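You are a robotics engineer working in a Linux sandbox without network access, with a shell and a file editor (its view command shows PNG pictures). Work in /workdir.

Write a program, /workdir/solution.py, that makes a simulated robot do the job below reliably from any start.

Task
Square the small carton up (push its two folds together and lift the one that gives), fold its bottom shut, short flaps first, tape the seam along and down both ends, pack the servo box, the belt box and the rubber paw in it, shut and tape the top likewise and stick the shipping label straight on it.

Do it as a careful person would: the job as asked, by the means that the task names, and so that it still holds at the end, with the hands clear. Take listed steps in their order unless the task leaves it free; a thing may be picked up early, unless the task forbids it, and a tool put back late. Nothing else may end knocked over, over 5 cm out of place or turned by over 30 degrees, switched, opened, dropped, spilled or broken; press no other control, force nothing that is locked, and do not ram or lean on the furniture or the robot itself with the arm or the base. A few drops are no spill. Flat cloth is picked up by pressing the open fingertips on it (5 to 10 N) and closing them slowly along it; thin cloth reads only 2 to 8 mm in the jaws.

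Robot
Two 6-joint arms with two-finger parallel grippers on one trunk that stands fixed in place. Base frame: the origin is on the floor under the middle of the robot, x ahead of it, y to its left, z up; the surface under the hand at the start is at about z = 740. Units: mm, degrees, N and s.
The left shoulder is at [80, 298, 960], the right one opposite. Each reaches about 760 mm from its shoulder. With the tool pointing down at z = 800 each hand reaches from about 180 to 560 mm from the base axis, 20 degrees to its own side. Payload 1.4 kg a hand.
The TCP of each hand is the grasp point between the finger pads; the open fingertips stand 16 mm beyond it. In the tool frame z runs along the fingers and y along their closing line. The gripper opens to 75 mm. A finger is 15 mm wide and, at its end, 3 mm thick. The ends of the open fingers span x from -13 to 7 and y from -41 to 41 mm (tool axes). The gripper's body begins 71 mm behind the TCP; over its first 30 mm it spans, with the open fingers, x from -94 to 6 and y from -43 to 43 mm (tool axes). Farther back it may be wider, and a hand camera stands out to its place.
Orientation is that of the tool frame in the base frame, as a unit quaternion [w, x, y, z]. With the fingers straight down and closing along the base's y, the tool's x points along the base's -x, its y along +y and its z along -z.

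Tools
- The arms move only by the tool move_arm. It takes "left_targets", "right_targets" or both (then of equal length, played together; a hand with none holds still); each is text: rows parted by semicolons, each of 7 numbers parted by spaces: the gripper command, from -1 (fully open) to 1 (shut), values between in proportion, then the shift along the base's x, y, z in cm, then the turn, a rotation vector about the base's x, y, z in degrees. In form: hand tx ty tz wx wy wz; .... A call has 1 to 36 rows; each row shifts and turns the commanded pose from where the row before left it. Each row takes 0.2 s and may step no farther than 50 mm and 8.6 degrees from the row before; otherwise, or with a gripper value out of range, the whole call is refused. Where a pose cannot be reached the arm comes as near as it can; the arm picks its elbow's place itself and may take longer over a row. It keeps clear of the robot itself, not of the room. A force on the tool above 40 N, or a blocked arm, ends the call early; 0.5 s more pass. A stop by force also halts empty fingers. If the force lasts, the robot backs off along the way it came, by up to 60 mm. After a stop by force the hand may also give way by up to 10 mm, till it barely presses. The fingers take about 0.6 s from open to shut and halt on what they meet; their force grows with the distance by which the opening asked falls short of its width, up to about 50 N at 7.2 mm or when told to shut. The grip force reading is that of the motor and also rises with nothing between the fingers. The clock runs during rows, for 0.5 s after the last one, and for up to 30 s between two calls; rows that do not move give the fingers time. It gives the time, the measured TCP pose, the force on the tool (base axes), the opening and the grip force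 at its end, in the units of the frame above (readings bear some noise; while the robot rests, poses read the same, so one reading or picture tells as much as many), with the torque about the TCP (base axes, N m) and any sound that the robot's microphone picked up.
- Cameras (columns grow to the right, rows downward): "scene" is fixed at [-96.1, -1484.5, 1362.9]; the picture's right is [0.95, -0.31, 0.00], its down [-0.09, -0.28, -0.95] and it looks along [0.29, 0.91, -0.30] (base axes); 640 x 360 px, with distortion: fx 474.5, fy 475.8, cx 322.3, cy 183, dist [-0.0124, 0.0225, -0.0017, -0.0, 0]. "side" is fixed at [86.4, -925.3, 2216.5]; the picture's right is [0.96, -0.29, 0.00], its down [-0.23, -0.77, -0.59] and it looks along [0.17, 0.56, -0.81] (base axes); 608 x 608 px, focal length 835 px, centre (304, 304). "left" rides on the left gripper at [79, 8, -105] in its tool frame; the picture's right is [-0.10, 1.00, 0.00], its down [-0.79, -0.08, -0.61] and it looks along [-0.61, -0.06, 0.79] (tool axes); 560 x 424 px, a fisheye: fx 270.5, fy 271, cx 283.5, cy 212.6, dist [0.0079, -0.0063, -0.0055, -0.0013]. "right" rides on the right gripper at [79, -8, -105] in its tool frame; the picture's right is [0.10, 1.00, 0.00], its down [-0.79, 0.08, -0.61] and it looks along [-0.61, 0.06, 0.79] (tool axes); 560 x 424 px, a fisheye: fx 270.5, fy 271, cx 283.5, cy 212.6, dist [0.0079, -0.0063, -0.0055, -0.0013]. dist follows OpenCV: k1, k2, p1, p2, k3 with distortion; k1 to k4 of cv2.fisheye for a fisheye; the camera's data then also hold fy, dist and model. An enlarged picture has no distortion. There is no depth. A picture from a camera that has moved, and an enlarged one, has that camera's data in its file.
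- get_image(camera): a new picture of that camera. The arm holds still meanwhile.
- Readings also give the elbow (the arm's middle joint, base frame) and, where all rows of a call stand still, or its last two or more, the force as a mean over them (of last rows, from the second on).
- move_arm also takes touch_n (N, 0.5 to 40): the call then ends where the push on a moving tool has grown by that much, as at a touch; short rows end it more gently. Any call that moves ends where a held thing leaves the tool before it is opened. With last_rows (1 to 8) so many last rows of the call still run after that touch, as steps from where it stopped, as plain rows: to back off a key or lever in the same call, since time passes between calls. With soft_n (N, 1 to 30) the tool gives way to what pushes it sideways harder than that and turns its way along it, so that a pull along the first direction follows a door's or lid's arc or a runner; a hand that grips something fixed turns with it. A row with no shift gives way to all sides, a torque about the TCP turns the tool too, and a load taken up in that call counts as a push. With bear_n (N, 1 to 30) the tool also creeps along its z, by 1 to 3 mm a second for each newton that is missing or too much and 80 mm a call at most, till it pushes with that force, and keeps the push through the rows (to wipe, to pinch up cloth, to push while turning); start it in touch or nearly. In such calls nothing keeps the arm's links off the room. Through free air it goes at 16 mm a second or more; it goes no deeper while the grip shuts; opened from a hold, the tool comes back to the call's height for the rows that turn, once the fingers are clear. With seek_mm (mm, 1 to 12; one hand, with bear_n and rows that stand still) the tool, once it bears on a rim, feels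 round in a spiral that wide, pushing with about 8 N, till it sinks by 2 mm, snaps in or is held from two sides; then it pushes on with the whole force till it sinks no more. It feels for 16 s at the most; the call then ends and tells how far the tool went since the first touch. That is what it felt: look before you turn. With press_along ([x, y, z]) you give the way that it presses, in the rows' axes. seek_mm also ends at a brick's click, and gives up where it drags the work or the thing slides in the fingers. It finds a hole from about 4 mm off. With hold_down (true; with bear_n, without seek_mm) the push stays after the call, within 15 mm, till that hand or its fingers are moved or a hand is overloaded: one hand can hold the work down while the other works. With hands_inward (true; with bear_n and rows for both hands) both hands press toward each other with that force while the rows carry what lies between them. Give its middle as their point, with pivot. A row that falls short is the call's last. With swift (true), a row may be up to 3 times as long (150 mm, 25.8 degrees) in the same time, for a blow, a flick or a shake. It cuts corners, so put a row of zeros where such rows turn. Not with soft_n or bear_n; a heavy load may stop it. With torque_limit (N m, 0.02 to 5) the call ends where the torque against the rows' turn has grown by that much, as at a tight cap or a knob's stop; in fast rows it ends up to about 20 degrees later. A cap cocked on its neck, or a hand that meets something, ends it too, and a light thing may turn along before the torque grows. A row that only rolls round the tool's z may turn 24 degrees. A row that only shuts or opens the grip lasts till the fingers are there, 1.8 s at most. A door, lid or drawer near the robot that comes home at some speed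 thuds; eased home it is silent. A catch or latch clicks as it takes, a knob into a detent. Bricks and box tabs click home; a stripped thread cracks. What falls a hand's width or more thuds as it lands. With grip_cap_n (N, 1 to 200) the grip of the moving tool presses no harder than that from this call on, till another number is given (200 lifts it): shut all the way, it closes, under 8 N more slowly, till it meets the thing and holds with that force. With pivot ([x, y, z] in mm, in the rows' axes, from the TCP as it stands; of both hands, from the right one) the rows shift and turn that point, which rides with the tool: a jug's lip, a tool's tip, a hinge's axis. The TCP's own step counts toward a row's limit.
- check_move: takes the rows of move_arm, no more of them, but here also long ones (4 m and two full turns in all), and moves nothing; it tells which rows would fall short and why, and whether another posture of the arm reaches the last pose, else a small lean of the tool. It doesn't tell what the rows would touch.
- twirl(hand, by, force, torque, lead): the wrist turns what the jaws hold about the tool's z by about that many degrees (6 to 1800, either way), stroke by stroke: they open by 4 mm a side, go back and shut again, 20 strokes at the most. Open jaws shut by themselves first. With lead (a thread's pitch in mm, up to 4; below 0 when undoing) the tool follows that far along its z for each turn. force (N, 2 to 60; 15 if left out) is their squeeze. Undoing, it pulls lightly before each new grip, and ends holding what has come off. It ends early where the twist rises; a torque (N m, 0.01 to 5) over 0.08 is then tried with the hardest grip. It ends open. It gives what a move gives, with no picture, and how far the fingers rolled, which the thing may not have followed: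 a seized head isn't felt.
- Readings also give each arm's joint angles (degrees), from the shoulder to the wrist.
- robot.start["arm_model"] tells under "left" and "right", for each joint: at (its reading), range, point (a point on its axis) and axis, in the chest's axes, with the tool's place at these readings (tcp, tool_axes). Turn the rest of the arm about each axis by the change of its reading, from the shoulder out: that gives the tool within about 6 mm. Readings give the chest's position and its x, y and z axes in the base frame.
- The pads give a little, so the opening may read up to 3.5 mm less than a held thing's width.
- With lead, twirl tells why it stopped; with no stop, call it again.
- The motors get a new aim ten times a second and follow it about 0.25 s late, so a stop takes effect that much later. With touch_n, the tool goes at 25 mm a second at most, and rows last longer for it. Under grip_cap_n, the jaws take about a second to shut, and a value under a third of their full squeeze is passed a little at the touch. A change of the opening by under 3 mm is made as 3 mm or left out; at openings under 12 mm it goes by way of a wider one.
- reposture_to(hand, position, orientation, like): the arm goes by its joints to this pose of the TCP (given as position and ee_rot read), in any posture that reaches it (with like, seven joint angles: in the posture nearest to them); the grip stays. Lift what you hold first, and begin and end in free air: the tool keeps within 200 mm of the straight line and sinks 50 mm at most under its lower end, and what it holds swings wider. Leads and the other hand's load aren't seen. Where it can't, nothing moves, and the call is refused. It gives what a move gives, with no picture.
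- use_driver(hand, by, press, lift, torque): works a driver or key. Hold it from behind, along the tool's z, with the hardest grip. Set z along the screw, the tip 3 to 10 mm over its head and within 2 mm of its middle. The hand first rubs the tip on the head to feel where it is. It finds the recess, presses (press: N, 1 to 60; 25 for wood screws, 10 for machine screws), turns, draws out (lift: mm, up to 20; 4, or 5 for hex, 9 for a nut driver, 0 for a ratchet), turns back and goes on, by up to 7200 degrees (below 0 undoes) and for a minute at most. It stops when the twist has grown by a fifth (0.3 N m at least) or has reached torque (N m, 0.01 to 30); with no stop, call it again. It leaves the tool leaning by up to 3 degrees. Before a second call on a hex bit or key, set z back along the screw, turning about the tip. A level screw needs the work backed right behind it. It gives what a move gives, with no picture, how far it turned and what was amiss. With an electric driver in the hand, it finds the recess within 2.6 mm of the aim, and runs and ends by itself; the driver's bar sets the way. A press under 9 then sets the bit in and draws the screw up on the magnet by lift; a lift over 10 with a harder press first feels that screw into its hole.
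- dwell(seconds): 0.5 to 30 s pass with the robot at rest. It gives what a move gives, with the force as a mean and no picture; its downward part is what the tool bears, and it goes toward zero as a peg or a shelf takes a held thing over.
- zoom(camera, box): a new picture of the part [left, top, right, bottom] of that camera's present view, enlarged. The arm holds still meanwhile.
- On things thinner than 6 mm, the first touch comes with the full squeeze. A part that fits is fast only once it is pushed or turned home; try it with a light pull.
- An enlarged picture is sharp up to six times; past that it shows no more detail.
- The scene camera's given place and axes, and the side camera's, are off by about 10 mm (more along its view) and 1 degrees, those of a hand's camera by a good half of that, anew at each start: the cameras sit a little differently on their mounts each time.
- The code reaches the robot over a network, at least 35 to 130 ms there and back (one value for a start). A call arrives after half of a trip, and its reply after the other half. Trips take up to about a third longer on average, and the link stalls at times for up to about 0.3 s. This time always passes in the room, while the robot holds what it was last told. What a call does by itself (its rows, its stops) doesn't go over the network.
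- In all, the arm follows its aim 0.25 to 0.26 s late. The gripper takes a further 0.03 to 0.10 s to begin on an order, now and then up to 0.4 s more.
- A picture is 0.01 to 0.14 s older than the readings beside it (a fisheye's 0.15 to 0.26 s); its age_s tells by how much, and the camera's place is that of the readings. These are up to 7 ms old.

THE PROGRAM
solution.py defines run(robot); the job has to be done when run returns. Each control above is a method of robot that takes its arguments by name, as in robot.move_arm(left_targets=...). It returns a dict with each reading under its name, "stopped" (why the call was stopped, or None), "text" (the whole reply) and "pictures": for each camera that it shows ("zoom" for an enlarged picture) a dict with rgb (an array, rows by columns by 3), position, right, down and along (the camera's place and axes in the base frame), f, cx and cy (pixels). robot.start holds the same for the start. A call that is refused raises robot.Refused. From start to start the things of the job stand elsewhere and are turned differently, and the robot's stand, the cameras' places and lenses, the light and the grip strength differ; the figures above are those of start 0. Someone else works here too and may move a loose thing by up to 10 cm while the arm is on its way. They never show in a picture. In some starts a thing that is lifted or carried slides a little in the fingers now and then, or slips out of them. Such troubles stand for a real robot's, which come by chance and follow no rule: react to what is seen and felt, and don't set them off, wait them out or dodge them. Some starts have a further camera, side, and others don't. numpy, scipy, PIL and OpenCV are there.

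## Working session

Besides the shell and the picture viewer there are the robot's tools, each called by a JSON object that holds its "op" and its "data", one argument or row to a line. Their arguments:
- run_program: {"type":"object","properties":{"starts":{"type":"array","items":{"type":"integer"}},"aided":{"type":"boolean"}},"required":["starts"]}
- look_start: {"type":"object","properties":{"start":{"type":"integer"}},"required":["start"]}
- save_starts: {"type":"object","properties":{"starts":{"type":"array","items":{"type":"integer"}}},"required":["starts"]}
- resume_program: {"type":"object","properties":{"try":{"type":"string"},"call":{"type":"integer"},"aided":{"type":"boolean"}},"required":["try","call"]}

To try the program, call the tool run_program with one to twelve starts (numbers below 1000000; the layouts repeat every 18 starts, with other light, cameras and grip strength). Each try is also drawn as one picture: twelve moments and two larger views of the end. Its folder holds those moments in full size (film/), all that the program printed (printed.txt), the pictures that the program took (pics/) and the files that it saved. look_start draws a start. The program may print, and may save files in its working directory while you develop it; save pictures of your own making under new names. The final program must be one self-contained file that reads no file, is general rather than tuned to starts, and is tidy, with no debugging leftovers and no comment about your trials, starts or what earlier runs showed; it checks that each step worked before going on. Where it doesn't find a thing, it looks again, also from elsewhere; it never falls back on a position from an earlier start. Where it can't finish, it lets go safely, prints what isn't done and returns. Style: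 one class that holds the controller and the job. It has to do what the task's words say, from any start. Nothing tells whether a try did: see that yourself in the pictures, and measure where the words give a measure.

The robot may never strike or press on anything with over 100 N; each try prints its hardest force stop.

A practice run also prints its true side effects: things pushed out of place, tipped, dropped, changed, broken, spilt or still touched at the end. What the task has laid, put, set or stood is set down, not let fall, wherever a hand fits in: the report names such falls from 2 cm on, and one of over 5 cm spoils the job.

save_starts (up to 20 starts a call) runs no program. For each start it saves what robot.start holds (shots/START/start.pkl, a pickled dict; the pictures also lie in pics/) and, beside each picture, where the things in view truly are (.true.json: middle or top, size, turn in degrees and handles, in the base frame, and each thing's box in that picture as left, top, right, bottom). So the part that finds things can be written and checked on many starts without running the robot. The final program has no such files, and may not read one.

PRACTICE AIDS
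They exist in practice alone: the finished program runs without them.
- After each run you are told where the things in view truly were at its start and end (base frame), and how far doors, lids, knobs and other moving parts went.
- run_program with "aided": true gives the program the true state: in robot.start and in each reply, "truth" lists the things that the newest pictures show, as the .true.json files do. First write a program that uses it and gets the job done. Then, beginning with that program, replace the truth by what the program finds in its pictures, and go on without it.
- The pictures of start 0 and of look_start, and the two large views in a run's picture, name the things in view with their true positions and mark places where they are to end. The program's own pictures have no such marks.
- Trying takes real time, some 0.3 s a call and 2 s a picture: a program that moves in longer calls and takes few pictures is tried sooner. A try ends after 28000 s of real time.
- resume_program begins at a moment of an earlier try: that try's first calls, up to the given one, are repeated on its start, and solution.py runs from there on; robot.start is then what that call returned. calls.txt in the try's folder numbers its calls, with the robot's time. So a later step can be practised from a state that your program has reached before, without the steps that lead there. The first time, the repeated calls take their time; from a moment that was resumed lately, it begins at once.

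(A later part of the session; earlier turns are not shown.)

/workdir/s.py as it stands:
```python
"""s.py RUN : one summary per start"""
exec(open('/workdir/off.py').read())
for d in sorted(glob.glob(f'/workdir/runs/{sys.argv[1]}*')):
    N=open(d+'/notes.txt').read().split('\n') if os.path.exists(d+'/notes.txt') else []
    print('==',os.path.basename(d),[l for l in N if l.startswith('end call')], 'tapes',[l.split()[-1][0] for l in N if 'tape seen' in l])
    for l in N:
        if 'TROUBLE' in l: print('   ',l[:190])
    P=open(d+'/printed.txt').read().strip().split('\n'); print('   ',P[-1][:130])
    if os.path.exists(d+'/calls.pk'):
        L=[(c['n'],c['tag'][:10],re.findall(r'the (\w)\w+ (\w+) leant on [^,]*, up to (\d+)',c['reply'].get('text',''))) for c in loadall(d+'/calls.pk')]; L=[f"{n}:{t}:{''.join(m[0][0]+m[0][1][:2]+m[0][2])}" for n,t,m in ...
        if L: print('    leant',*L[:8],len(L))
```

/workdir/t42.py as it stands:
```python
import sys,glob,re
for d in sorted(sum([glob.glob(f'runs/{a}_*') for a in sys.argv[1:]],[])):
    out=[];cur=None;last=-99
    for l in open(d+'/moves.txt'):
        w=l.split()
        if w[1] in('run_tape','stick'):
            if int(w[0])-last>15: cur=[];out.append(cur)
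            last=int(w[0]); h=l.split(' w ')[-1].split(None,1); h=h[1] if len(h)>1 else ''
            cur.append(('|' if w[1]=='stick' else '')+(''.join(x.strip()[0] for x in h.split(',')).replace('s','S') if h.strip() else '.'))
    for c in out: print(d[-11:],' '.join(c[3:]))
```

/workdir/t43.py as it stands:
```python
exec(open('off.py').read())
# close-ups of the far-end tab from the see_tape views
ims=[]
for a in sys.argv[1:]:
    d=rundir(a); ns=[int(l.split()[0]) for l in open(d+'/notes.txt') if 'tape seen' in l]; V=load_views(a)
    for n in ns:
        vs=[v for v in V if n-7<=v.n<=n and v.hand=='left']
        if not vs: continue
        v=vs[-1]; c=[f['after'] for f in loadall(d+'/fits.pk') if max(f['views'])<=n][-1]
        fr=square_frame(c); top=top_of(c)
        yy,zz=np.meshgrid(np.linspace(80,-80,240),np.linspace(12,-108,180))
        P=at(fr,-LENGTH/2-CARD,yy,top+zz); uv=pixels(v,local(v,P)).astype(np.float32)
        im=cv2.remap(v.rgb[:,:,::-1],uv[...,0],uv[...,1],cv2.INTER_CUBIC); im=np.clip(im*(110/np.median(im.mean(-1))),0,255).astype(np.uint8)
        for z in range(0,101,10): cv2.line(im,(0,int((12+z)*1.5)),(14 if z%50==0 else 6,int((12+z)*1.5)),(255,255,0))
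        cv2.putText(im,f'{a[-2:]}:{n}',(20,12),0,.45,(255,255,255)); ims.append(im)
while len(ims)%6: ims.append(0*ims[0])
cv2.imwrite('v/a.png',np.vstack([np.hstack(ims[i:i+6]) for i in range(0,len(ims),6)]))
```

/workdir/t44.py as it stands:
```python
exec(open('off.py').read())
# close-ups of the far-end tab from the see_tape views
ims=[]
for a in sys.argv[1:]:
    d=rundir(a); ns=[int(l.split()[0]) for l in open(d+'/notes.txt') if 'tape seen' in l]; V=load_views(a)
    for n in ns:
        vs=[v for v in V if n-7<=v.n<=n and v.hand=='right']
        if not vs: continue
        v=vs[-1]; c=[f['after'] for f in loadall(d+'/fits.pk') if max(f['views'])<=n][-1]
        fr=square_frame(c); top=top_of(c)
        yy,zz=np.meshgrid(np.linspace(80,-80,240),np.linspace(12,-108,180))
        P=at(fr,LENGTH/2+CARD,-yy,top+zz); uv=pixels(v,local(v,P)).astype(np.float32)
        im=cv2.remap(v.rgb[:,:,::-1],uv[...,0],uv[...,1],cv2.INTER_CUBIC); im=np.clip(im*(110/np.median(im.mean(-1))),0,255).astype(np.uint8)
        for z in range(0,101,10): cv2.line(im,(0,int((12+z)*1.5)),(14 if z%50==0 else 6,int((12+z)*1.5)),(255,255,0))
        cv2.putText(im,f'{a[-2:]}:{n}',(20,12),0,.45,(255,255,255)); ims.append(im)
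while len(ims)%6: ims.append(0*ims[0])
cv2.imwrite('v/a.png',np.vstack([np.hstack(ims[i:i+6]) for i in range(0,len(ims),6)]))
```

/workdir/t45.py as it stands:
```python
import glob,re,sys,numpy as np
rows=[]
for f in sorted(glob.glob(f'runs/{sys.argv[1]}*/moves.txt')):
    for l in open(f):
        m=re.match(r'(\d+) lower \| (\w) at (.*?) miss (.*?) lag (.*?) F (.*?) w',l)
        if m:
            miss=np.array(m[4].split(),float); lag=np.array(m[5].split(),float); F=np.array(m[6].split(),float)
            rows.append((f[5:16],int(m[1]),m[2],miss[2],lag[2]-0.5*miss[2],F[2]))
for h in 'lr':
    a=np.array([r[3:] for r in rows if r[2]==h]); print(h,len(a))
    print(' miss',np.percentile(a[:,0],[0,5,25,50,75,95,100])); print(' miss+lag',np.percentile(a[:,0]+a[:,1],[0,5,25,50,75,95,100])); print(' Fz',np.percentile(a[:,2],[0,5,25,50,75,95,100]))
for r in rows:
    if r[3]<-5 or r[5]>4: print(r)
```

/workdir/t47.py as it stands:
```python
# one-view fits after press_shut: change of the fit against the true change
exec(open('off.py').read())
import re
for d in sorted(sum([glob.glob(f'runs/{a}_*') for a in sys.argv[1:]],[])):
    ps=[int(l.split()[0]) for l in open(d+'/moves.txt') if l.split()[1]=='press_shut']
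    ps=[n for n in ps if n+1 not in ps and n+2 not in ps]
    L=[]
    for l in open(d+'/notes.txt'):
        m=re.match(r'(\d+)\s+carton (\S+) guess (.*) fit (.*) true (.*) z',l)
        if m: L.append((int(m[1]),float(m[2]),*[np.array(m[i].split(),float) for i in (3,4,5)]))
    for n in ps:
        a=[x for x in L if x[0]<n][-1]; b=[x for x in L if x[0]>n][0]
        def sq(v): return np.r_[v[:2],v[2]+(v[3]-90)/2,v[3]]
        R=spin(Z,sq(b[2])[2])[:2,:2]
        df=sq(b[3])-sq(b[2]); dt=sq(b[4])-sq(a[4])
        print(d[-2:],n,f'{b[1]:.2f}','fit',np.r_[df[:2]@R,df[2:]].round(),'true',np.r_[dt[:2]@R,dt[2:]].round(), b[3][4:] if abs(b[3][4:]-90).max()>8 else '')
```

{"op": "run_program", "data": {
  "starts": [85,86,74,80,93,97,99,100],
  "aided": true
}}

```text
start 85: the program ran to its end; ended at 1879 s after 928 calls; force stops 0; side effects: none; picture: runs/086_start85/film.png
truly, at the start (base frame, mm): small carton middle [450.0, -66.0, 742.0], turned -80.0 degrees; servo box middle [404.0, 185.0, 764.0], turned 78.0 degrees; small carton inside top [408.0, -73.0, 818.0], turned -80.0 degrees; belt box middle [338.0, 256.0, 761.0], turned 73.0 degrees; rubber paw middle [429.0, 286.0, 764.0], turned -105.0 degrees; shipping label middle [559.0, 215.0, 815.0], turned -64.0 degrees; order board middle [381.0, 245.0, 744.0], turned 75.0 degrees; small carton left bottom flap middle [363.0, -45.0, 748.0], turned to 0.0 degrees (shut 90.0, open 0.0); small carton front bottom flap middle [365.0, -81.0, 742.0], turned to 0.0 degrees (shut 90.0, open 0.0); small carton left wall middle [444.0, -31.0, 748.0], turned to 2.0 degrees (shut 90.0, open 0.0); small carton back bottom flap middle [391.0, -228.0, 751.0], turned to 0.0 degrees (shut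 90.0, open 0.0); label feeder middle [582.0, 226.0, 777.0], turned -64.0 degrees; small carton right bottom flap middle [401.0, -262.0, 744.0], turned to -0.0 degrees (shut 90.0, open 0.0); small carton back wall middle [476.0, -214.0, 751.0], turned to 178.0 degrees (shut 90.0, open 0.0); small carton left top flap middle [525.0, -17.0, 748.0], turned to 0.0 degrees (shut 90.0, open 0.0); small carton front top flap middle [535.0, -51.0, 742.0], turned to 0.0 degrees (shut 90.0, open 0.0)
truly, at the end (base frame, mm): small carton middle [487.0, 14.0, 790.0], turned -41.0 degrees; servo box middle [422.0, -67.0, 759.0], turned 141.0 degrees; small carton inside top [436.0, -44.0, 748.0], turned -41.0 degrees; belt box middle [461.0, -22.0, 760.0], turned 140.0 degrees; rubber paw middle [427.0, -69.0, 792.0], turned 63.0 degrees; shipping label middle [415.0, -71.0, 840.0], turned -129.0 degrees; small carton back top flap middle [416.0, -77.0, 838.0], turned to 90.1 degrees (shut 90.0, open 0.0); small carton front top flap middle [462.0, -15.0, 838.0], turned to 90.5 degrees (shut 90.0, open 0.0); small carton left top flap middle [384.0, 4.0, 828.0], turned to 98.9 degrees (shut 90.0, open 0.0); small carton right top flap middle [493.0, -96.0, 831.0], turned to 95.4 degrees (shut 90.0, open 0.0); small carton left wall middle [354.0, 27.0, 790.0], turned to 87.4 degrees (shut 90.0, open 0.0); small carton back wall middle [391.0, -106.0, 790.0], turned to 92.6 degrees (shut 90.0, open 0.0); small carton right wall middle [523.0, -120.0, 790.0], turned to 87.4 degrees (shut 90.0, open 0.0); small carton left bottom flap middle [384.0, 4.0, 745.0], turned to 89.7 degrees (shut 90.0, open 0.0); red tape gun middle [459.0, -444.0, 769.0], turned 13.0 degrees; small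 carton back bottom flap middle [416.0, -77.0, 742.0], turned to 90.0 degrees (shut 90.0, open 0.0)
truly, parts that move: small carton left bottom flap turns from 90 (shut) to 0 (open) degrees: 0 at the start, 0 to 169.8 on the way, 89.7 at the end; small carton front bottom flap turns from 90 (shut) to 0 (open) degrees: 0 at the start, -19.6 to 90.5 on the way, 90 at the end; small carton left wall turns from 90 (shut) to 0 (open) degrees: 2 at the start, 2 to 135 on the way, 87.4 at the end; small carton back bottom flap turns from 90 (shut) to 0 (open) degrees: 0 at the start, -13.9 to 90.5 on the way, 90 at the end; small carton right bottom flap turns from 90 (shut) to 0 (open) degrees: -0 at the start, -1.3 to 170.1 on the way, 89.7 at the end; small carton back wall turns from 90 (shut) to 0 (open) degrees: 178 at the start, 45 to 178 on the way, 92.6 at the end; small carton left top flap turns from 90 (shut) to 0 (open) degrees: 0 at the start, -0.4 to 169 on the way, 98.9 at the end; small carton front top flap turns from 90 (shut) to 0 (open) degrees: 0 at the start, -16 to 90.5 on the way, 90.5 at the end
The carton is packed, taped and labelled.

start 86: the program ran to its end; ended at 1796 s after 866 calls; force stops 0; side effects: none; picture: runs/086_start86/film.png
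truly, at the start (base frame, mm): small carton middle [509.0, -70.0, 742.0], turned -68.0 degrees; servo box middle [378.0, 270.0, 764.0], turned -83.0 degrees; small carton inside top [470.0, -86.0, 818.0], turned -68.0 degrees; belt box middle [464.0, 225.0, 761.0], turned -88.0 degrees; rubber paw middle [388.0, 167.0, 764.0], turned 94.0 degrees; shipping label middle [567.0, 206.0, 815.0], turned -92.0 degrees; order board middle [420.0, 221.0, 744.0], turned -86.0 degrees; small carton left bottom flap middle [419.0, -68.0, 748.0], turned to 0.0 degrees (shut 90.0, open 0.0); small carton front bottom flap middle [429.0, -102.0, 742.0], turned to 0.0 degrees (shut 90.0, open 0.0); label feeder middle [593.0, 205.0, 777.0], turned -92.0 degrees; small carton left wall middle [495.0, -37.0, 748.0], turned to 2.0 degrees (shut 90.0, open 0.0); small carton back bottom flap middle [486.0, -241.0, 751.0], turned to 0.0 degrees (shut 90.0, open 0.0); small carton left top flap middle [571.0, -6.0, 748.0], turned to 0.0 degrees (shut 90.0, open 0.0); small carton right bottom flap middle [502.0, -272.0, 744.0], turned to -0.0 degrees (shut 90.0, open 0.0); small carton front top flap middle [588.0, -37.0, 742.0], turned to 0.0 degrees (shut 90.0, open 0.0); small carton back wall middle [565.0, -208.0, 751.0], turned to 178.0 degrees (shut 90.0, open 0.0)
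truly, at the end (base frame, mm): small carton middle [497.0, -14.0, 790.0], turned -45.0 degrees; servo box middle [427.0, -89.0, 759.0], turned 138.0 degrees; small carton inside top [442.0, -68.0, 748.0], turned -45.0 degrees; belt box middle [475.0, -45.0, 760.0], turned 135.0 degrees; rubber paw middle [432.0, -84.0, 792.0], turned -175.0 degrees; shipping label middle [423.0, -90.0, 840.0], turned -133.0 degrees; small carton back top flap middle [420.0, -100.0, 838.0], turned to 90.2 degrees (shut 90.0, open 0.0); small carton left top flap middle [393.0, -17.0, 828.0], turned to 98.9 degrees (shut 90.0, open 0.0); small carton front top flap middle [470.0, -41.0, 838.0], turned to 90.4 degrees (shut 90.0, open 0.0); small carton left wall middle [365.0, 9.0, 790.0], turned to 87.4 degrees (shut 90.0, open 0.0); small carton back wall middle [393.0, -127.0, 790.0], turned to 92.6 degrees (shut 90.0, open 0.0); small carton right top flap middle [496.0, -124.0, 830.0], turned to 96.9 degrees (shut 90.0, open 0.0); red tape gun middle [525.0, -420.0, 769.0], turned -9.0 degrees; small carton left bottom flap middle [394.0, -17.0, 745.0], turned to 89.7 degrees (shut 90.0, open 0.0); small carton back bottom flap middle [420.0, -100.0, 742.0], turned to 90.0 degrees (shut 90.0, open 0.0); small carton front bottom flap middle [470.0, -41.0, 742.0], turned to 90.0 degrees (shut 90.0, open 0.0)
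truly, parts that move: small carton left bottom flap turns from 90 (shut) to 0 (open) degrees: 0 at the start, 0 to 169.5 on the way, 89.7 at the end; small carton front bottom flap turns from 90 (shut) to 0 (open) degrees: 0 at the start, -20 to 90.6 on the way, 90 at the end; small carton left wall turns from 90 (shut) to 0 (open) degrees: 2 at the start, 2 to 135 on the way, 87.4 at the end; small carton back bottom flap turns from 90 (shut) to 0 (open) degrees: 0 at the start, -14 to 90.3 on the way, 90 at the end; small carton left top flap turns from 90 (shut) to 0 (open) degrees: 0 at the start, 0 to 168.6 on the way, 98.9 at the end; small carton right bottom flap turns from 90 (shut) to 0 (open) degrees: -0 at the start, -3.2 to 169.2 on the way, 89.7 at the end; small carton front top flap turns from 90 (shut) to 0 (open) degrees: 0 at the start, -17.3 to 90.5 on the way, 90.4 at the end; small carton back wall turns from 90 (shut) to 0 (open) degrees: 178 at the start, 45 to 178 on the way, 92.6 at the end
Trouble: the left hand comes down on something.
Trouble: the left hand comes down on something.
Trouble: the left hand comes down on something.
The carton is packed, taped and labelled.

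start 74: the program ran to its end; ended at 1734 s after 861 calls; force stops 0; side effects: none; picture: runs/086_start74/film.png
truly, at the start (base frame, mm): servo box middle [440.0, 171.0, 764.0], turned 150.0 degrees; small carton inside top [510.0, -51.0, 818.0], turned -179.0 degrees; belt box middle [352.0, 130.0, 761.0], turned 145.0 degrees; rubber paw middle [352.0, 225.0, 764.0], turned -33.0 degrees; shipping label middle [552.0, 205.0, 815.0], turned -90.0 degrees; small carton back wall middle [361.0, -97.0, 751.0], turned to 178.0 degrees (shut 90.0, open 0.0); small carton right wall middle [326.0, -98.0, 744.0], turned to 2.0 degrees (shut 90.0, open 0.0); small carton right top flap middle [328.0, -180.0, 744.0], turned to -0.0 degrees (shut 90.0, open 0.0); small carton back top flap middle [363.0, -183.0, 751.0], turned to 0.0 degrees (shut 90.0, open 0.0); small carton right bottom flap middle [324.0, -15.0, 744.0], turned to -0.0 degrees (shut 90.0, open 0.0); small carton back bottom flap middle [359.0, -11.0, 751.0], turned to 0.0 degrees (shut 90.0, open 0.0); small carton front top flap middle [513.0, -179.0, 742.0], turned to 0.0 degrees (shut 90.0, open 0.0); small carton front bottom flap middle [509.0, -7.0, 742.0], turned to 0.0 degrees (shut 90.0, open 0.0); shop rag middle [83.0, 772.0, 961.0], its own corners [[194.0, 658.0, 961.0], [199.0, 876.0, 961.0], [-21.0, 882.0, 961.0], [-26.0, 664.0, 961.0]], 100% lying open; small carton left wall middle [546.0, -92.0, 748.0], turned to 2.0 degrees (shut 90.0, open 0.0); small carton left top flap middle [548.0, -175.0, 748.0], turned to 0.0 degrees (shut 90.0, open 0.0)
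truly, at the end (base frame, mm): small carton middle [488.0, -70.0, 790.0], turned -47.0 degrees; small carton inside top [431.0, -122.0, 748.0], turned -47.0 degrees; belt box middle [460.0, -98.0, 760.0], turned -48.0 degrees; shipping label middle [414.0, -144.0, 840.0], turned -137.0 degrees; small carton front top flap middle [460.0, -96.0, 838.0], turned to 90.4 degrees (shut 90.0, open 0.0); small carton left top flap middle [384.0, -69.0, 828.0], turned to 98.7 degrees (shut 90.0, open 0.0); small carton back top flap middle [407.0, -153.0, 838.0], turned to 90.2 degrees (shut 90.0, open 0.0); small carton right top flap middle [483.0, -180.0, 829.0], turned to 97.7 degrees (shut 90.0, open 0.0); small carton left wall middle [358.0, -42.0, 790.0], turned to 87.4 degrees (shut 90.0, open 0.0); small carton back wall middle [379.0, -179.0, 790.0], turned to 92.6 degrees (shut 90.0, open 0.0); red tape gun middle [464.0, -455.0, 769.0], turned 0.0 degrees; small carton left bottom flap middle [385.0, -69.0, 745.0], turned to 89.7 degrees (shut 90.0, open 0.0); small carton front bottom flap middle [460.0, -96.0, 742.0], turned to 90.0 degrees (shut 90.0, open 0.0); small carton right wall middle [509.0, -207.0, 790.0], turned to 87.4 degrees (shut 90.0, open 0.0); small carton back bottom flap middle [407.0, -153.0, 742.0], turned to 90.0 degrees (shut 90.0, open 0.0); order board middle [376.0, 167.0, 744.0], turned 147.0 degrees
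truly, parts that move: small carton back wall turns from 90 (shut) to 0 (open) degrees: 178 at the start, 45 to 178 on the way, 92.6 at the end; small carton right wall turns from 90 (shut) to 0 (open) degrees: 2 at the start, 2 to 135 on the way, 87.4 at the end; small carton right top flap turns from 90 (shut) to 0 (open) degrees: -0 at the start, -3.8 to 167.9 on the way, 97.7 at the end; small carton back top flap turns from 90 (shut) to 0 (open) degrees: 0 at the start, -20.8 to 90.6 on the way, 90.2 at the end; small carton right bottom flap turns from 90 (shut) to 0 (open) degrees: -0 at the start, -3.3 to 169.9 on the way, 89.7 at the end; small carton back bottom flap turns from 90 (shut) to 0 (open) degrees: 0 at the start, -14.2 to 90.4 on the way, 90 at the end; small carton front top flap turns from 90 (shut) to 0 (open) degrees: 0 at the start, -16.5 to 90.5 on the way, 90.4 at the end; small carton front bottom flap turns from 90 (shut) to 0 (open) degrees: 0 at the start, -19.7 to 90.5 on the way, 90 at the end
The carton is packed, taped and labelled.

start 80: the program ran to its end; ended at 1792 s after 846 calls; force stops 0; side effects: none; picture: runs/086_start80/film.png
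truly, at the start (base frame, mm): servo box middle [461.0, 274.0, 764.0], turned 78.0 degrees; small carton inside top [472.0, 6.0, 818.0], turned -103.0 degrees; belt box middle [395.0, 345.0, 761.0], turned 73.0 degrees; rubber paw middle [486.0, 375.0, 764.0], turned -105.0 degrees; shipping label middle [642.0, 326.0, 815.0], turned -92.0 degrees; small carton front bottom flap middle [429.0, 16.0, 742.0], turned to 0.0 degrees (shut 90.0, open 0.0); small carton left bottom flap middle [441.0, 49.0, 748.0], turned to 0.0 degrees (shut 90.0, open 0.0); small carton back bottom flap middle [395.0, -130.0, 751.0], turned to 0.0 degrees (shut 90.0, open 0.0); order board middle [438.0, 334.0, 744.0], turned 75.0 degrees; small carton right bottom flap middle [390.0, -165.0, 744.0], turned to -0.0 degrees (shut 90.0, open 0.0); small carton left wall middle [521.0, 31.0, 748.0], turned to 2.0 degrees (shut 90.0, open 0.0); small carton back wall middle [479.0, -150.0, 751.0], turned to 178.0 degrees (shut 90.0, open 0.0); small carton right wall middle [471.0, -184.0, 744.0], turned to 2.0 degrees (shut 90.0, open 0.0); small carton left top flap middle [601.0, 12.0, 748.0], turned to 0.0 degrees (shut 90.0, open 0.0); small carton front top flap middle [597.0, -23.0, 742.0], turned to 0.0 degrees (shut 90.0, open 0.0); small carton back top flap middle [563.0, -169.0, 751.0], turned to 0.0 degrees (shut 90.0, open 0.0)
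truly, at the end (base frame, mm): small carton middle [488.0, -16.0, 790.0], turned -46.0 degrees; servo box middle [412.0, -93.0, 759.0], turned -43.0 degrees; small carton inside top [432.0, -70.0, 748.0], turned -46.0 degrees; belt box middle [456.0, -50.0, 760.0], turned 134.0 degrees; shipping label middle [413.0, -92.0, 840.0], turned -136.0 degrees; small carton front top flap middle [460.0, -43.0, 838.0], turned to 90.4 degrees (shut 90.0, open 0.0); small carton left top flap middle [384.0, -18.0, 828.0], turned to 99.2 degrees (shut 90.0, open 0.0); small carton back top flap middle [409.0, -101.0, 838.0], turned to 90.3 degrees (shut 90.0, open 0.0); small carton left wall middle [357.0, 8.0, 790.0], turned to 87.4 degrees (shut 90.0, open 0.0); small carton right top flap middle [485.0, -127.0, 827.0], turned to 100.3 degrees (shut 90.0, open 0.0); small carton back wall middle [382.0, -128.0, 790.0], turned to 92.6 degrees (shut 90.0, open 0.0); red tape gun middle [484.0, -393.0, 769.0], turned -19.0 degrees; small carton left bottom flap middle [385.0, -18.0, 745.0], turned to 89.7 degrees (shut 90.0, open 0.0); small carton front bottom flap middle [460.0, -43.0, 742.0], turned to 90.0 degrees (shut 90.0, open 0.0); small carton right wall middle [512.0, -153.0, 790.0], turned to 87.4 degrees (shut 90.0, open 0.0); small carton back bottom flap middle [409.0, -101.0, 742.0], turned to 90.0 degrees (shut 90.0, open 0.0)
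truly, parts that move: small carton front bottom flap turns from 90 (shut) to 0 (open) degrees: 0 at the start, -20.3 to 90.6 on the way, 90 at the end; small carton left bottom flap turns from 90 (shut) to 0 (open) degrees: 0 at the start, 0 to 169.3 on the way, 89.7 at the end; small carton back bottom flap turns from 90 (shut) to 0 (open) degrees: 0 at the start, -14.2 to 90.6 on the way, 90 at the end; small carton right bottom flap turns from 90 (shut) to 0 (open) degrees: -0 at the start, -3.2 to 170.5 on the way, 89.7 at the end; small carton left wall turns from 90 (shut) to 0 (open) degrees: 2 at the start, 2 to 135 on the way, 87.4 at the end; small carton back wall turns from 90 (shut) to 0 (open) degrees: 178 at the start, 45 to 178 on the way, 92.6 at the end; small carton right wall turns from 90 (shut) to 0 (open) degrees: 2 at the start, 2 to 135 on the way, 87.4 at the end; small carton left top flap turns from 90 (shut) to 0 (open) degrees: 0 at the start, 0 to 168.6 on the way, 99.2 at the end
The carton is packed, taped and labelled.

start 93: the program ran to its end; ended at 2112 s after 1009 calls; force stops 0; side effects: none; picture: runs/086_start93/film.png
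truly, at the start (base frame, mm): small carton middle [519.0, -22.0, 742.0], turned -100.0 degrees; servo box middle [502.0, 239.0, 764.0], turned 174.0 degrees; small carton inside top [477.0, -15.0, 818.0], turned -100.0 degrees; belt box middle [438.0, 167.0, 761.0], turned 169.0 degrees; rubber paw middle [399.0, 254.0, 764.0], turned -9.0 degrees; shipping label middle [602.0, 256.0, 815.0], turned -90.0 degrees; small carton back bottom flap middle [407.0, -155.0, 751.0], turned to 0.0 degrees (shut 90.0, open 0.0); small carton front bottom flap middle [434.0, -7.0, 742.0], turned to 0.0 degrees (shut 90.0, open 0.0); small carton right bottom flap middle [405.0, -190.0, 744.0], turned to -0.0 degrees (shut 90.0, open 0.0); small carton left bottom flap middle [444.0, 27.0, 748.0], turned to 0.0 degrees (shut 90.0, open 0.0); small carton back wall middle [492.0, -170.0, 751.0], turned to 178.0 degrees (shut 90.0, open 0.0); small carton right wall middle [486.0, -205.0, 744.0], turned to 2.0 degrees (shut 90.0, open 0.0); small carton left wall middle [525.0, 12.0, 748.0], turned to 2.0 degrees (shut 90.0, open 0.0); shop rag middle [133.0, 822.0, 961.0], its own corners [[243.0, 708.0, 961.0], [249.0, 926.0, 961.0], [29.0, 932.0, 961.0], [23.0, 714.0, 961.0]], 100% lying open; top tool chest drawer middle [-50.0, 667.0, 872.0], slid to 0.0 (shut 0.0, open 375.0); order board middle [445.0, 210.0, 744.0], turned 171.0 degrees
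truly, at the end (base frame, mm): small carton middle [492.0, -11.0, 790.0], turned -45.0 degrees; servo box middle [421.0, -94.0, 759.0], turned -42.0 degrees; small carton inside top [438.0, -66.0, 748.0], turned -45.0 degrees; belt box middle [462.0, -43.0, 760.0], turned -44.0 degrees; shipping label middle [417.0, -85.0, 840.0], turned -135.0 degrees; small carton left top flap middle [389.0, -15.0, 828.0], turned to 98.8 degrees (shut 90.0, open 0.0); small carton front top flap middle [465.0, -38.0, 838.0], turned to 90.4 degrees (shut 90.0, open 0.0); small carton back top flap middle [415.0, -98.0, 838.0], turned to 90.3 degrees (shut 90.0, open 0.0); small carton left wall middle [361.0, 11.0, 790.0], turned to 87.5 degrees (shut 90.0, open 0.0); small carton right top flap middle [492.0, -121.0, 829.0], turned to 98.0 degrees (shut 90.0, open 0.0); small carton back wall middle [388.0, -125.0, 790.0], turned to 92.5 degrees (shut 90.0, open 0.0); red tape gun middle [513.0, -443.0, 769.0], turned 5.0 degrees; small carton left bottom flap middle [389.0, -15.0, 745.0], turned to 89.7 degrees (shut 90.0, open 0.0); small carton front bottom flap middle [465.0, -38.0, 742.0], turned to 90.0 degrees (shut 90.0, open 0.0); small carton back bottom flap middle [415.0, -98.0, 742.0], turned to 90.0 degrees (shut 90.0, open 0.0); small carton right wall middle [519.0, -147.0, 790.0], turned to 87.5 degrees (shut 90.0, open 0.0)
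truly, parts that move: small carton back bottom flap turns from 90 (shut) to 0 (open) degrees: 0 at the start, -13.9 to 90.5 on the way, 90 at the end; small carton front bottom flap turns from 90 (shut) to 0 (open) degrees: 0 at the start, -20.3 to 90.5 on the way, 90 at the end; small carton right bottom flap turns from 90 (shut) to 0 (open) degrees: -0 at the start, -1.4 to 167.7 on the way, 89.7 at the end; small carton left bottom flap turns from 90 (shut) to 0 (open) degrees: 0 at the start, 0 to 168.6 on the way, 89.7 at the end; small carton back wall turns from 90 (shut) to 0 (open) degrees: 178 at the start, 45 to 178 on the way, 92.5 at the end; small carton right wall turns from 90 (shut) to 0 (open) degrees: 2 at the start, 2 to 135 on the way, 87.5 at the end; small carton left wall turns from 90 (shut) to 0 (open) degrees: 2 at the start, 2 to 135 on the way, 87.5 at the end; top tool chest drawer slides from 0 (shut) to 375 (open) mm: 0 at the start, 0 to 0 on the way, 0 at the end
The carton is packed, taped and labelled.

start 97: the program ran to its end; ended at 1714 s after 829 calls; force stops 0; side effects: none; picture: runs/086_start97/film.png
truly, at the start (base frame, mm): servo box middle [396.0, 315.0, 764.0], turned -91.0 degrees; small carton inside top [447.0, -36.0, 818.0], turned -83.0 degrees; belt box middle [475.0, 258.0, 761.0], turned -96.0 degrees; rubber paw middle [391.0, 212.0, 764.0], turned 86.0 degrees; shipping label middle [657.0, 262.0, 815.0], turned -120.0 degrees; small carton left bottom flap middle [403.0, -7.0, 748.0], turned to 0.0 degrees (shut 90.0, open 0.0); small carton front bottom flap middle [404.0, -42.0, 742.0], turned to 0.0 degrees (shut 90.0, open 0.0); small carton back bottom flap middle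 [423.0, -191.0, 751.0], turned to 0.0 degrees (shut 90.0, open 0.0); small carton left wall middle [485.0, 4.0, 748.0], turned to 2.0 degrees (shut 90.0, open 0.0); order board middle [431.0, 261.0, 744.0], turned -94.0 degrees; small carton right bottom flap middle [431.0, -225.0, 744.0], turned to -0.0 degrees (shut 90.0, open 0.0); small carton back wall middle [508.0, -180.0, 751.0], turned to 178.0 degrees (shut 90.0, open 0.0); small carton right wall middle [513.0, -215.0, 744.0], turned to 2.0 degrees (shut 90.0, open 0.0); small carton left top flap middle [566.0, 14.0, 748.0], turned to 0.0 degrees (shut 90.0, open 0.0); small carton front top flap middle [575.0, -20.0, 742.0], turned to 0.0 degrees (shut 90.0, open 0.0); small carton back top flap middle [594.0, -168.0, 751.0], turned to 0.0 degrees (shut 90.0, open 0.0)
truly, at the end (base frame, mm): small carton middle [491.0, -22.0, 790.0], turned -47.0 degrees; servo box middle [418.0, -95.0, 759.0], turned 134.0 degrees; small carton inside top [435.0, -74.0, 748.0], turned -47.0 degrees; belt box middle [462.0, -54.0, 760.0], turned -47.0 degrees; rubber paw middle [420.0, -94.0, 792.0], turned -49.0 degrees; shipping label middle [417.0, -98.0, 840.0], turned -138.0 degrees; small carton left top flap middle [388.0, -21.0, 828.0], turned to 98.5 degrees (shut 90.0, open 0.0); small carton front top flap middle [463.0, -48.0, 838.0], turned to 90.3 degrees (shut 90.0, open 0.0); small carton back top flap middle [411.0, -105.0, 838.0], turned to 90.3 degrees (shut 90.0, open 0.0); small carton left wall middle [361.0, 5.0, 790.0], turned to 87.4 degrees (shut 90.0, open 0.0); small carton right top flap middle [486.0, -132.0, 828.0], turned to 99.1 degrees (shut 90.0, open 0.0); small carton back wall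 middle [383.0, -131.0, 790.0], turned to 92.6 degrees (shut 90.0, open 0.0); red tape gun middle [521.0, -407.0, 769.0], turned -23.0 degrees; small carton left bottom flap middle [388.0, -21.0, 745.0], turned to 89.7 degrees (shut 90.0, open 0.0); small carton front bottom flap middle [463.0, -48.0, 742.0], turned to 90.0 degrees (shut 90.0, open 0.0); small carton back bottom flap middle [411.0, -105.0, 742.0], turned to 90.0 degrees (shut 90.0, open 0.0)
truly, parts that move: small carton left bottom flap turns from 90 (shut) to 0 (open) degrees: 0 at the start, 0 to 169.3 on the way, 89.7 at the end; small carton front bottom flap turns from 90 (shut) to 0 (open) degrees: 0 at the start, -20.2 to 90.6 on the way, 90 at the end; small carton back bottom flap turns from 90 (shut) to 0 (open) degrees: 0 at the start, -13.4 to 90.4 on the way, 90 at the end; small carton left wall turns from 90 (shut) to 0 (open) degrees: 2 at the start, 2 to 135 on the way, 87.4 at the end; small carton right bottom flap turns from 90 (shut) to 0 (open) degrees: -0 at the start, -2.4 to 170.6 on the way, 89.7 at the end; small carton back wall turns from 90 (shut) to 0 (open) degrees: 178 at the start, 45 to 178 on the way, 92.6 at the end; small carton right wall turns from 90 (shut) to 0 (open) degrees: 2 at the start, 2 to 135 on the way, 87.4 at the end; small carton left top flap turns from 90 (shut) to 0 (open) degrees: 0 at the start, 0 to 167.9 on the way, 98.5 at the end
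The carton is packed, taped and labelled.

start 99: the program ran to its end; ended at 1674 s after 827 calls; force stops 0; side effects: none; picture: runs/086_start99/film.png
truly, at the start (base frame, mm): servo box middle [386.0, 305.0, 764.0], turned -6.0 degrees; small carton inside top [450.0, 31.0, 818.0], turned -93.0 degrees; belt box middle [450.0, 378.0, 761.0], turned -11.0 degrees; rubber paw middle [489.0, 290.0, 764.0], turned 171.0 degrees; shipping label middle [634.0, 329.0, 815.0], turned -93.0 degrees; small carton back bottom flap middle [399.0, -117.0, 751.0], turned to 0.0 degrees (shut 90.0, open 0.0); small carton front bottom flap middle [406.0, 33.0, 742.0], turned to 0.0 degrees (shut 90.0, open 0.0); small carton right bottom flap middle [401.0, -152.0, 744.0], turned to -0.0 degrees (shut 90.0, open 0.0); small carton left bottom flap middle [411.0, 67.0, 748.0], turned to 0.0 degrees (shut 90.0, open 0.0); small carton back wall middle [485.0, -121.0, 751.0], turned to 178.0 degrees (shut 90.0, open 0.0); small carton right wall middle [484.0, -156.0, 744.0], turned to 2.0 degrees (shut 90.0, open 0.0); small carton left wall middle [493.0, 64.0, 748.0], turned to 2.0 degrees (shut 90.0, open 0.0); order board middle [443.0, 334.0, 744.0], turned -9.0 degrees; small carton back top flap middle [571.0, -125.0, 751.0], turned to 0.0 degrees (shut 90.0, open 0.0); small carton front top flap middle [578.0, 25.0, 742.0], turned to 0.0 degrees (shut 90.0, open 0.0); small carton right top flap middle [566.0, -160.0, 744.0], turned to -0.0 degrees (shut 90.0, open 0.0)
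truly, at the end (base frame, mm): small carton middle [486.0, -4.0, 790.0], turned -44.0 degrees; small carton inside top [432.0, -59.0, 748.0], turned -44.0 degrees; rubber paw middle [420.0, -74.0, 792.0], turned -52.0 degrees; shipping label middle [415.0, -85.0, 840.0], turned -133.0 degrees; small carton front top flap middle [459.0, -32.0, 838.0], turned to 90.2 degrees (shut 90.0, open 0.0); small carton left top flap middle [383.0, -9.0, 828.0], turned to 98.9 degrees (shut 90.0, open 0.0); small carton back top flap middle [410.0, -91.0, 838.0], turned to 90.3 degrees (shut 90.0, open 0.0); small carton right top flap middle [487.0, -114.0, 829.0], turned to 97.4 degrees (shut 90.0, open 0.0); small carton left wall middle [355.0, 17.0, 790.0], turned to 87.4 degrees (shut 90.0, open 0.0); small carton back wall middle [383.0, -119.0, 790.0], turned to 92.6 degrees (shut 90.0, open 0.0); red tape gun middle [527.0, -398.0, 769.0], turned -12.0 degrees; small carton left bottom flap middle [383.0, -9.0, 745.0], turned to 89.7 degrees (shut 90.0, open 0.0); small carton right wall middle [515.0, -140.0, 790.0], turned to 87.4 degrees (shut 90.0, open 0.0); small carton front bottom flap middle [459.0, -32.0, 742.0], turned to 90.0 degrees (shut 90.0, open 0.0); small carton back bottom flap middle [410.0, -91.0, 742.0], turned to 90.0 degrees (shut 90.0, open 0.0); small carton right bottom flap middle [486.0, -114.0, 745.0], turned to 89.7 degrees (shut 90.0, open 0.0)
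truly, parts that move: small carton back bottom flap turns from 90 (shut) to 0 (open) degrees: 0 at the start, -14.9 to 90.5 on the way, 90 at the end; small carton front bottom flap turns from 90 (shut) to 0 (open) degrees: 0 at the start, -21.7 to 90.6 on the way, 90 at the end; small carton right bottom flap turns from 90 (shut) to 0 (open) degrees: -0 at the start, -1.9 to 170.7 on the way, 89.7 at the end; small carton left bottom flap turns from 90 (shut) to 0 (open) degrees: 0 at the start, 0 to 170.2 on the way, 89.7 at the end; small carton back wall turns from 90 (shut) to 0 (open) degrees: 178 at the start, 45 to 178 on the way, 92.6 at the end; small carton right wall turns from 90 (shut) to 0 (open) degrees: 2 at the start, 2 to 135 on the way, 87.4 at the end; small carton left wall turns from 90 (shut) to 0 (open) degrees: 2 at the start, 2 to 135 on the way, 87.4 at the end; small carton back top flap turns from 90 (shut) to 0 (open) degrees: 0 at the start, -20.4 to 90.6 on the way, 90.3 at the end
The carton is packed, taped and labelled.

start 100: the program ran to its end; ended at 1870 s after 891 calls; force stops 0; side effects: none; picture: runs/086_start100/film.png
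truly, at the start (base frame, mm): small carton middle [418.0, -88.0, 742.0], turned -109.0 degrees; servo box middle [379.0, 203.0, 764.0], turned -173.0 degrees; small carton inside top [378.0, -75.0, 818.0], turned -109.0 degrees; belt box middle [332.0, 118.0, 761.0], turned -178.0 degrees; rubber paw middle [275.0, 194.0, 764.0], turned 4.0 degrees; shipping label middle [532.0, 199.0, 815.0], turned -113.0 degrees; small carton front bottom flap middle [336.0, -61.0, 742.0], turned to 0.0 degrees (shut 90.0, open 0.0); small carton left bottom flap middle [351.0, -29.0, 748.0], turned to 0.0 degrees (shut 90.0, open 0.0); order board middle [329.0, 161.0, 744.0], turned -176.0 degrees; small carton left wall middle [430.0, -55.0, 748.0], turned to 2.0 degrees (shut 90.0, open 0.0); small carton back bottom flap middle [289.0, -203.0, 751.0], turned to 0.0 degrees (shut 90.0, open 0.0); small carton back wall middle [371.0, -230.0, 751.0], turned to 178.0 degrees (shut 90.0, open 0.0); small carton right bottom flap middle [281.0, -237.0, 744.0], turned to -0.0 degrees (shut 90.0, open 0.0); small carton right wall middle [360.0, -264.0, 744.0], turned to 2.0 degrees (shut 90.0, open 0.0); small carton left top flap middle [508.0, -81.0, 748.0], turned to 0.0 degrees (shut 90.0, open 0.0); small carton front top flap middle [500.0, -115.0, 742.0], turned to 0.0 degrees (shut 90.0, open 0.0)
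truly, at the end (base frame, mm): small carton middle [481.0, -39.0, 790.0], turned -47.0 degrees; servo box middle [412.0, -110.0, 759.0], turned -46.0 degrees; small carton inside top [425.0, -91.0, 748.0], turned -47.0 degrees; belt box middle [462.0, -73.0, 759.0], turned -48.0 degrees; rubber paw middle [416.0, -107.0, 792.0], turned -129.0 degrees; shipping label middle [406.0, -117.0, 840.0], turned -136.0 degrees; small carton front top flap middle [453.0, -65.0, 838.0], turned to 90.4 degrees (shut 90.0, open 0.0); small carton left top flap middle [378.0, -38.0, 828.0], turned to 98.8 degrees (shut 90.0, open 0.0); small carton back top flap middle [401.0, -122.0, 838.0], turned to 90.2 degrees (shut 90.0, open 0.0); small carton left wall middle [351.0, -12.0, 790.0], turned to 87.4 degrees (shut 90.0, open 0.0); small carton right top flap middle [477.0, -149.0, 830.0], turned to 96.0 degrees (shut 90.0, open 0.0); small carton back wall middle [373.0, -148.0, 790.0], turned to 92.6 degrees (shut 90.0, open 0.0); red tape gun middle [433.0, -453.0, 769.0], turned 15.0 degrees; small carton left bottom flap middle [378.0, -38.0, 749.0], turned to 95.1 degrees (shut 90.0, open 0.0); small carton front bottom flap middle [453.0, -65.0, 742.0], turned to 90.0 degrees (shut 90.0, open 0.0); small carton back bottom flap middle [401.0, -122.0, 742.0], turned to 90.0 degrees (shut 90.0, open 0.0)
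truly, parts that move: small carton front bottom flap turns from 90 (shut) to 0 (open) degrees: 0 at the start, -21.1 to 90.5 on the way, 90 at the end; small carton left bottom flap turns from 90 (shut) to 0 (open) degrees: 0 at the start, 0 to 169.3 on the way, 95.1 at the end; small carton left wall turns from 90 (shut) to 0 (open) degrees: 2 at the start, 2 to 135 on the way, 87.4 at the end; small carton back bottom flap turns from 90 (shut) to 0 (open) degrees: 0 at the start, -14.2 to 90.5 on the way, 90 at the end; small carton back wall turns from 90 (shut) to 0 (open) degrees: 178 at the start, 45 to 178 on the way, 92.6 at the end; small carton right bottom flap turns from 90 (shut) to 0 (open) degrees: -0 at the start, -2.2 to 167.9 on the way, 89.7 at the end; small carton right wall turns from 90 (shut) to 0 (open) degrees: 2 at the start, 2 to 135 on the way, 87.4 at the end; small carton left top flap turns from 90 (shut) to 0 (open) degrees: 0 at the start, 0 to 168.6 on the way, 98.8 at the end
The carton is packed, taped and labelled.
```

```bash
cd /workdir && python3 s.py 086 2>&1 | cut -c1-160 | grep -v "is packed" | head -40; python3 t47.py 086 | cut -c1-100; python3 t46.py 086 | cut -c1-130; python3 t45.py 086 | grep -v "^ \|^[lr] " | sed 's/np.float64//g'
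```

```text
== 086_start100 ['end call 891 t 1868.4 cpu 156'] tapes ['T', 'T']
== 086_start74 ['end call 861 t 1731.7 cpu 127'] tapes ['T', 'T']
== 086_start80 ['end call 846 t 1790.1 cpu 146'] tapes ['T', 'T']
== 086_start85 ['end call 928 t 1876.3 cpu 140'] tapes ['F', 'T', 'T']
== 086_start86 ['end call 866 t 1793.6 cpu 144'] tapes ['T', 'T']
    477   TROUBLE the left hand comes down on something ['put_in', 'take_item', 'lower']
    490   TROUBLE the left hand comes down on something ['put_in', 'take_item', 'lower']
    502   TROUBLE the left hand comes down on something ['put_in', 'take_item', 'lower']
== 086_start93 ['end call 1009 t 2109.4 cpu 144'] tapes ['F', 'F', 'T', 'T']
== 086_start97 ['end call 829 t 1712.0 cpu 158'] tapes ['T', 'T']
== 086_start99 ['end call 827 t 1671.6 cpu 135'] tapes ['T', 'T']
00 348 0.31 fit [ 2. -1.  0.  0.] true [-1. -1.  0.  0.] 
00 736 0.37 fit [ 0.  1. -0. -1.] true [0. 1. 0. 0.] 
74 318 0.34 fit [-5.  2.  0.  2.] true [-2.  1.  0.  0.] 
74 708 0.39 fit [-1.  0.  0.  0.] true [0. 0. 0. 0.] 
80 299 0.32 fit [-6.  4.  0.  1.] true [ 1.  2. -1.  0.] 
80 688 0.40 fit [-4.  3.  0.  2.] true [0. 1. 0. 0.] 
85 307 0.32 fit [ 4. -2.  0.  1.] true [-1. -1.  0.  0.] 
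85 393 0.35 fit [11.  0.  0.  0.] true [6. 2. 0. 0.] 
85 777 0.36 fit [ 4. -2. -0. -1.] true [ 1. -1.  0.  0.] 
86 294 0.26 fit [-2.  1.  2.  1.] true [0. 1. 0. 1.] 
86 710 0.29 fit [-2. -0. -0. -1.] true [0. 0. 0. 0.] 
93 301 0.31 fit [ 1. -1. -0. -1.] true [-1.  1.  0.  0.] 
93 383 0.34 fit [11.  2. -1.  0.] true [7. 2. 0. 0.] 
93 479 0.34 fit [ 8.  1. -0.  1.] true [3. 3. 0. 1.] 
93 858 0.39 fit [0. 0. 0. 0.] true [-2. -0. -1.  0.] 
97 285 0.26 fit [-2.  1.  0.  0.] true [-1.  1.  0.  0.] 
97 672 0.31 fit [-1. -0.  0.  0.] true [0. 0. 0. 0.] 
99 293 0.31 fit [ 1. -2.  0.  0.] true [-1. -2.  0.  0.] 
99 676 0.35 fit [ 0.  1. -1.  0.] true [-3.  1. -1.  0.] 
00 365 rot -2.3 near 131 |124 |123r 122 122r 121                far 132 |121 |119r 118 119r 120 120
00 754 rot -1.6 near 130 |127 |125r 125 124r 125 127            far 132 |121 |120r 119 120r 121 121
74 335 rot 0.1 near 132 |129 |127r 126 125r 126                far 133 |114 |112 |112r 108r 108r 110
74 726 rot 1. near 130 |127 |126r 125 124r 124 128            far 131 |117 |115 |115r 114r 115r 116
80 316 rot -0. near 129 |126 |124r 123 122r 122                far 131 |113 |111 |112r 111r 111 113r
80 707 rot -0.2 near 131 |128 |125r 124 124r 124                far 130 |114 |113 |112r 112r 113r 114
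85 324 rot 0.5 near 133 |129 |127r 125 126r 127                far 130 |115 |114 |109r 106 106r 105
85 410 rot -0. near 132 |127 |125r 125r 125                    far 128 |115 |114 |109r 109 109r 110
85 796 rot 1.6 near 131 |127 |126r 124 124r 124 128            far 130 |117r 117 116rSr 116 116 117S
86 311 rot -1.3 near 132 |127 |125r 124 124r 125                far 129 |115 |114r 113 113r 114 113S
86 730 rot -1.5 near 133 |128 |126r 125 125r 125                far 129 |115 |115r 115 115r 115 114
93 318 rot -2.5 near 130 |125 |123r 122 122r 122                far 130 |118 |116r 116 117r 117 117
93 400 rot -3.4 near 130 |125 |122r 121 121r 121                far 131 |116r 115r 116r 116 116 118S
93 497 rot -2.5 near 130 |124 |121r 120 120r                    far 130 |119 |118r 118 117r 118 117
93 875 rot -2.5 near 132 |126 |124r 123 122r 122 126            far 129 |118 |116r 116 117r 117 117
97 302 rot 0.3 near 129 |124 |123r 122 122r 121                far 131 |117 |115r 115r 115r 116 116
97 691 rot -2.7 near 130 |125 |122r 121 121r 122                far 131 |118 |117r 117r 117r 118 118
99 310 rot 1.1 near 130 |125 |124r 123 123r 124                far 128 |116 |116r 116 115r 117 115S
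99 696 rot 2.3 near 130 |127 |125r 124 124 124r 127            far 129 |117 |115r 116 116r 116Sr 138
('086_start85', 550, 'l', (-10.0), (3.0), (1.0))
('086_start86', 476, 'l', (-6.0), (-3.0), (3.0))
('086_start86', 477, 'l', (-12.0), (-6.0), (9.0))
('086_start86', 490, 'l', (-6.0), (-7.0), (6.0))
('086_start86', 502, 'l', (-10.0), (-6.0), (7.0))
('086_start86', 854, 'r', (-11.0), (12.5), (2.0))
('086_start86', 855, 'r', (-6.0), (7.0), (1.0))
```

```bash
cd /workdir && grep "tape seen" runs/086_start85/notes.txt runs/086_start93/notes.txt | cut -c1-100; python3 t42.py 086 | grep "85\|93" | cut -c1-140; awk '$1>=465 && $1<=530' runs/086_start86/notes.txt | cut -c1-130; awk '($1>=487 && $1<=490)||($1>=499&&$1<=502)||($1>=511&&$1<=516)' runs/086_start86/moves.txt | cut -c1-110; python3 t43.py 086_start85 086_start93 2>/dev/null; cp v/a.png v/far.png; python3 t44.py 086_start85 086_start93 2>/dev/null; python3 -c "
import cv2,numpy as np
a=np.vstack([cv2.imread('v/far.png'),cv2.imread('v/a.png')]); cv2.imwrite('v/a.png',a)"
```

```text
runs/086_start85/notes.txt:383   tape seen True False
runs/086_start85/notes.txt:467   tape seen True True
runs/086_start85/notes.txt:850   tape seen True True
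runs/086_start93/notes.txt:375   tape seen True False
runs/086_start93/notes.txt:456   tape seen True False
runs/086_start93/notes.txt:552   tape seen True True
runs/086_start93/notes.txt:930   tape seen True True
086_start85 |. |r . r . r . . r r r r rr r r r r . . . . |. |. |r . r . . . S . .
086_start85 |. |r r . r . . . r r r r rr r r r r . . . . |. |. |r . r . . S . .
086_start85 |. |r . r . . . . r r r r r rr r r r . . . . |r . rSr . . S . .
086_start93 |. |r . r . . . . r r r r r r r r r . . . . |. |r . r . . S . .
086_start93 |. |r . r . r . . r r r r rr r r r r . . . . |r r r . . S . .
086_start93 |. |r . r r . . . r . rr r rr r r r r . . . . |. |r . r . . S . .
086_start93 |. |r . r . . . . r r r r r r r r r . . . . |. |r . r . . S . .
466   carton 0.27 guess 384 -57 -134 92 1 1 2 2 fit 383 -55 -133 92 2 1 2 0 true 401 -57 -133 93 1 0 1 0 z 790 3.4s
469   spot belt box True 442 225 748 -87.0 (90, 40, 26) ([464.0, 225.0, 761.0], -88.0, 0)
474   spot belt box True 446 226 748 -87.0 (90, 40, 26) ([464.0, 225.0, 761.0], -88.0, 0)
477   TROUBLE the left hand comes down on something ['put_in', 'take_item', 'lower']
482   spot belt box True 446 226 748 -87.0 (90, 40, 26) ([464.0, 225.0, 761.0], -88.0, 0)
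486   spot belt box True 447 228 748 -87.0 (90, 40, 26) ([464.0, 225.0, 761.0], -88.0, 0)
490   TROUBLE the left hand comes down on something ['put_in', 'take_item', 'lower']
495   spot belt box True 445 226 748 -87.0 (90, 40, 26) ([464.0, 225.0, 761.0], -88.0, 0)
499   spot belt box True 447 228 748 -87.0 (90, 40, 26) ([464.0, 225.0, 761.0], -88.0, 0)
502   TROUBLE the left hand comes down on something ['put_in', 'take_item', 'lower']
507   spot belt box True 445 227 748 -87.0 (90, 40, 26) ([464.0, 225.0, 761.0], -88.0, 0)
511   spot belt box True 447 227 748 -87.0 (90, 40, 26) ([464.0, 225.0, 761.0], -88.0, 0)
527   spot belt box True 411 -88 748 48.0 (90, 40, 26) ([427.0, -88.0, 761.0], 46.0, 0)
487 take_item | l at 447 245 816 miss -1 1 -2 lag 0 2 -6 -0 0 0 F -1 -1 1 w 61.3 
488 take_item | l at 445 246 814 miss 1 -0 -0 lag 1 2 -6 -0 0 0 F 1 -1 0 w 61.3 
489 lower | l at 447 246 783 miss -1 -0 -1 lag -0 1 -7 -0 0 0 F 0 -1 1 w 61.1 
490 lower | l at 444 246 778 miss 1 -0 -6 lag 1 1 -10 -0 0 0 F -2 0 6 w 61.1 
500 take_item | l at 446 245 812 miss 0 0 2 lag 1 1 -4 -0 1 0 F 1 -1 2 w 61.0 
501 lower | l at 448 246 785 miss -2 -0 -3 lag 0 1 -6 -0 1 0 F -0 0 1 w 61.0 
502 lower | l at 447 246 782 miss -0 -0 -10 lag -0 1 -11 -0 1 0 F -4 0 7 w 60.6 
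512 take_item | l at 448 246 815 miss -2 -1 -1 lag -2 0 -6 -0 1 0 F 3 0 0 w 60.6 
513 take_item | l at 447 246 814 miss -1 -0 0 lag -3 0 -6 -0 1 0 F -0 1 1 w 60.6 
514 lower | l at 443 245 782 miss 3 0 -0 lag -2 0 -6 -0 1 0 F -0 -0 1 w 60.6 
515 lower | l at 443 245 777 miss 3 0 -5 lag -0 0 -8 -0 1 0 F -2 2 4 w 60.5 
```

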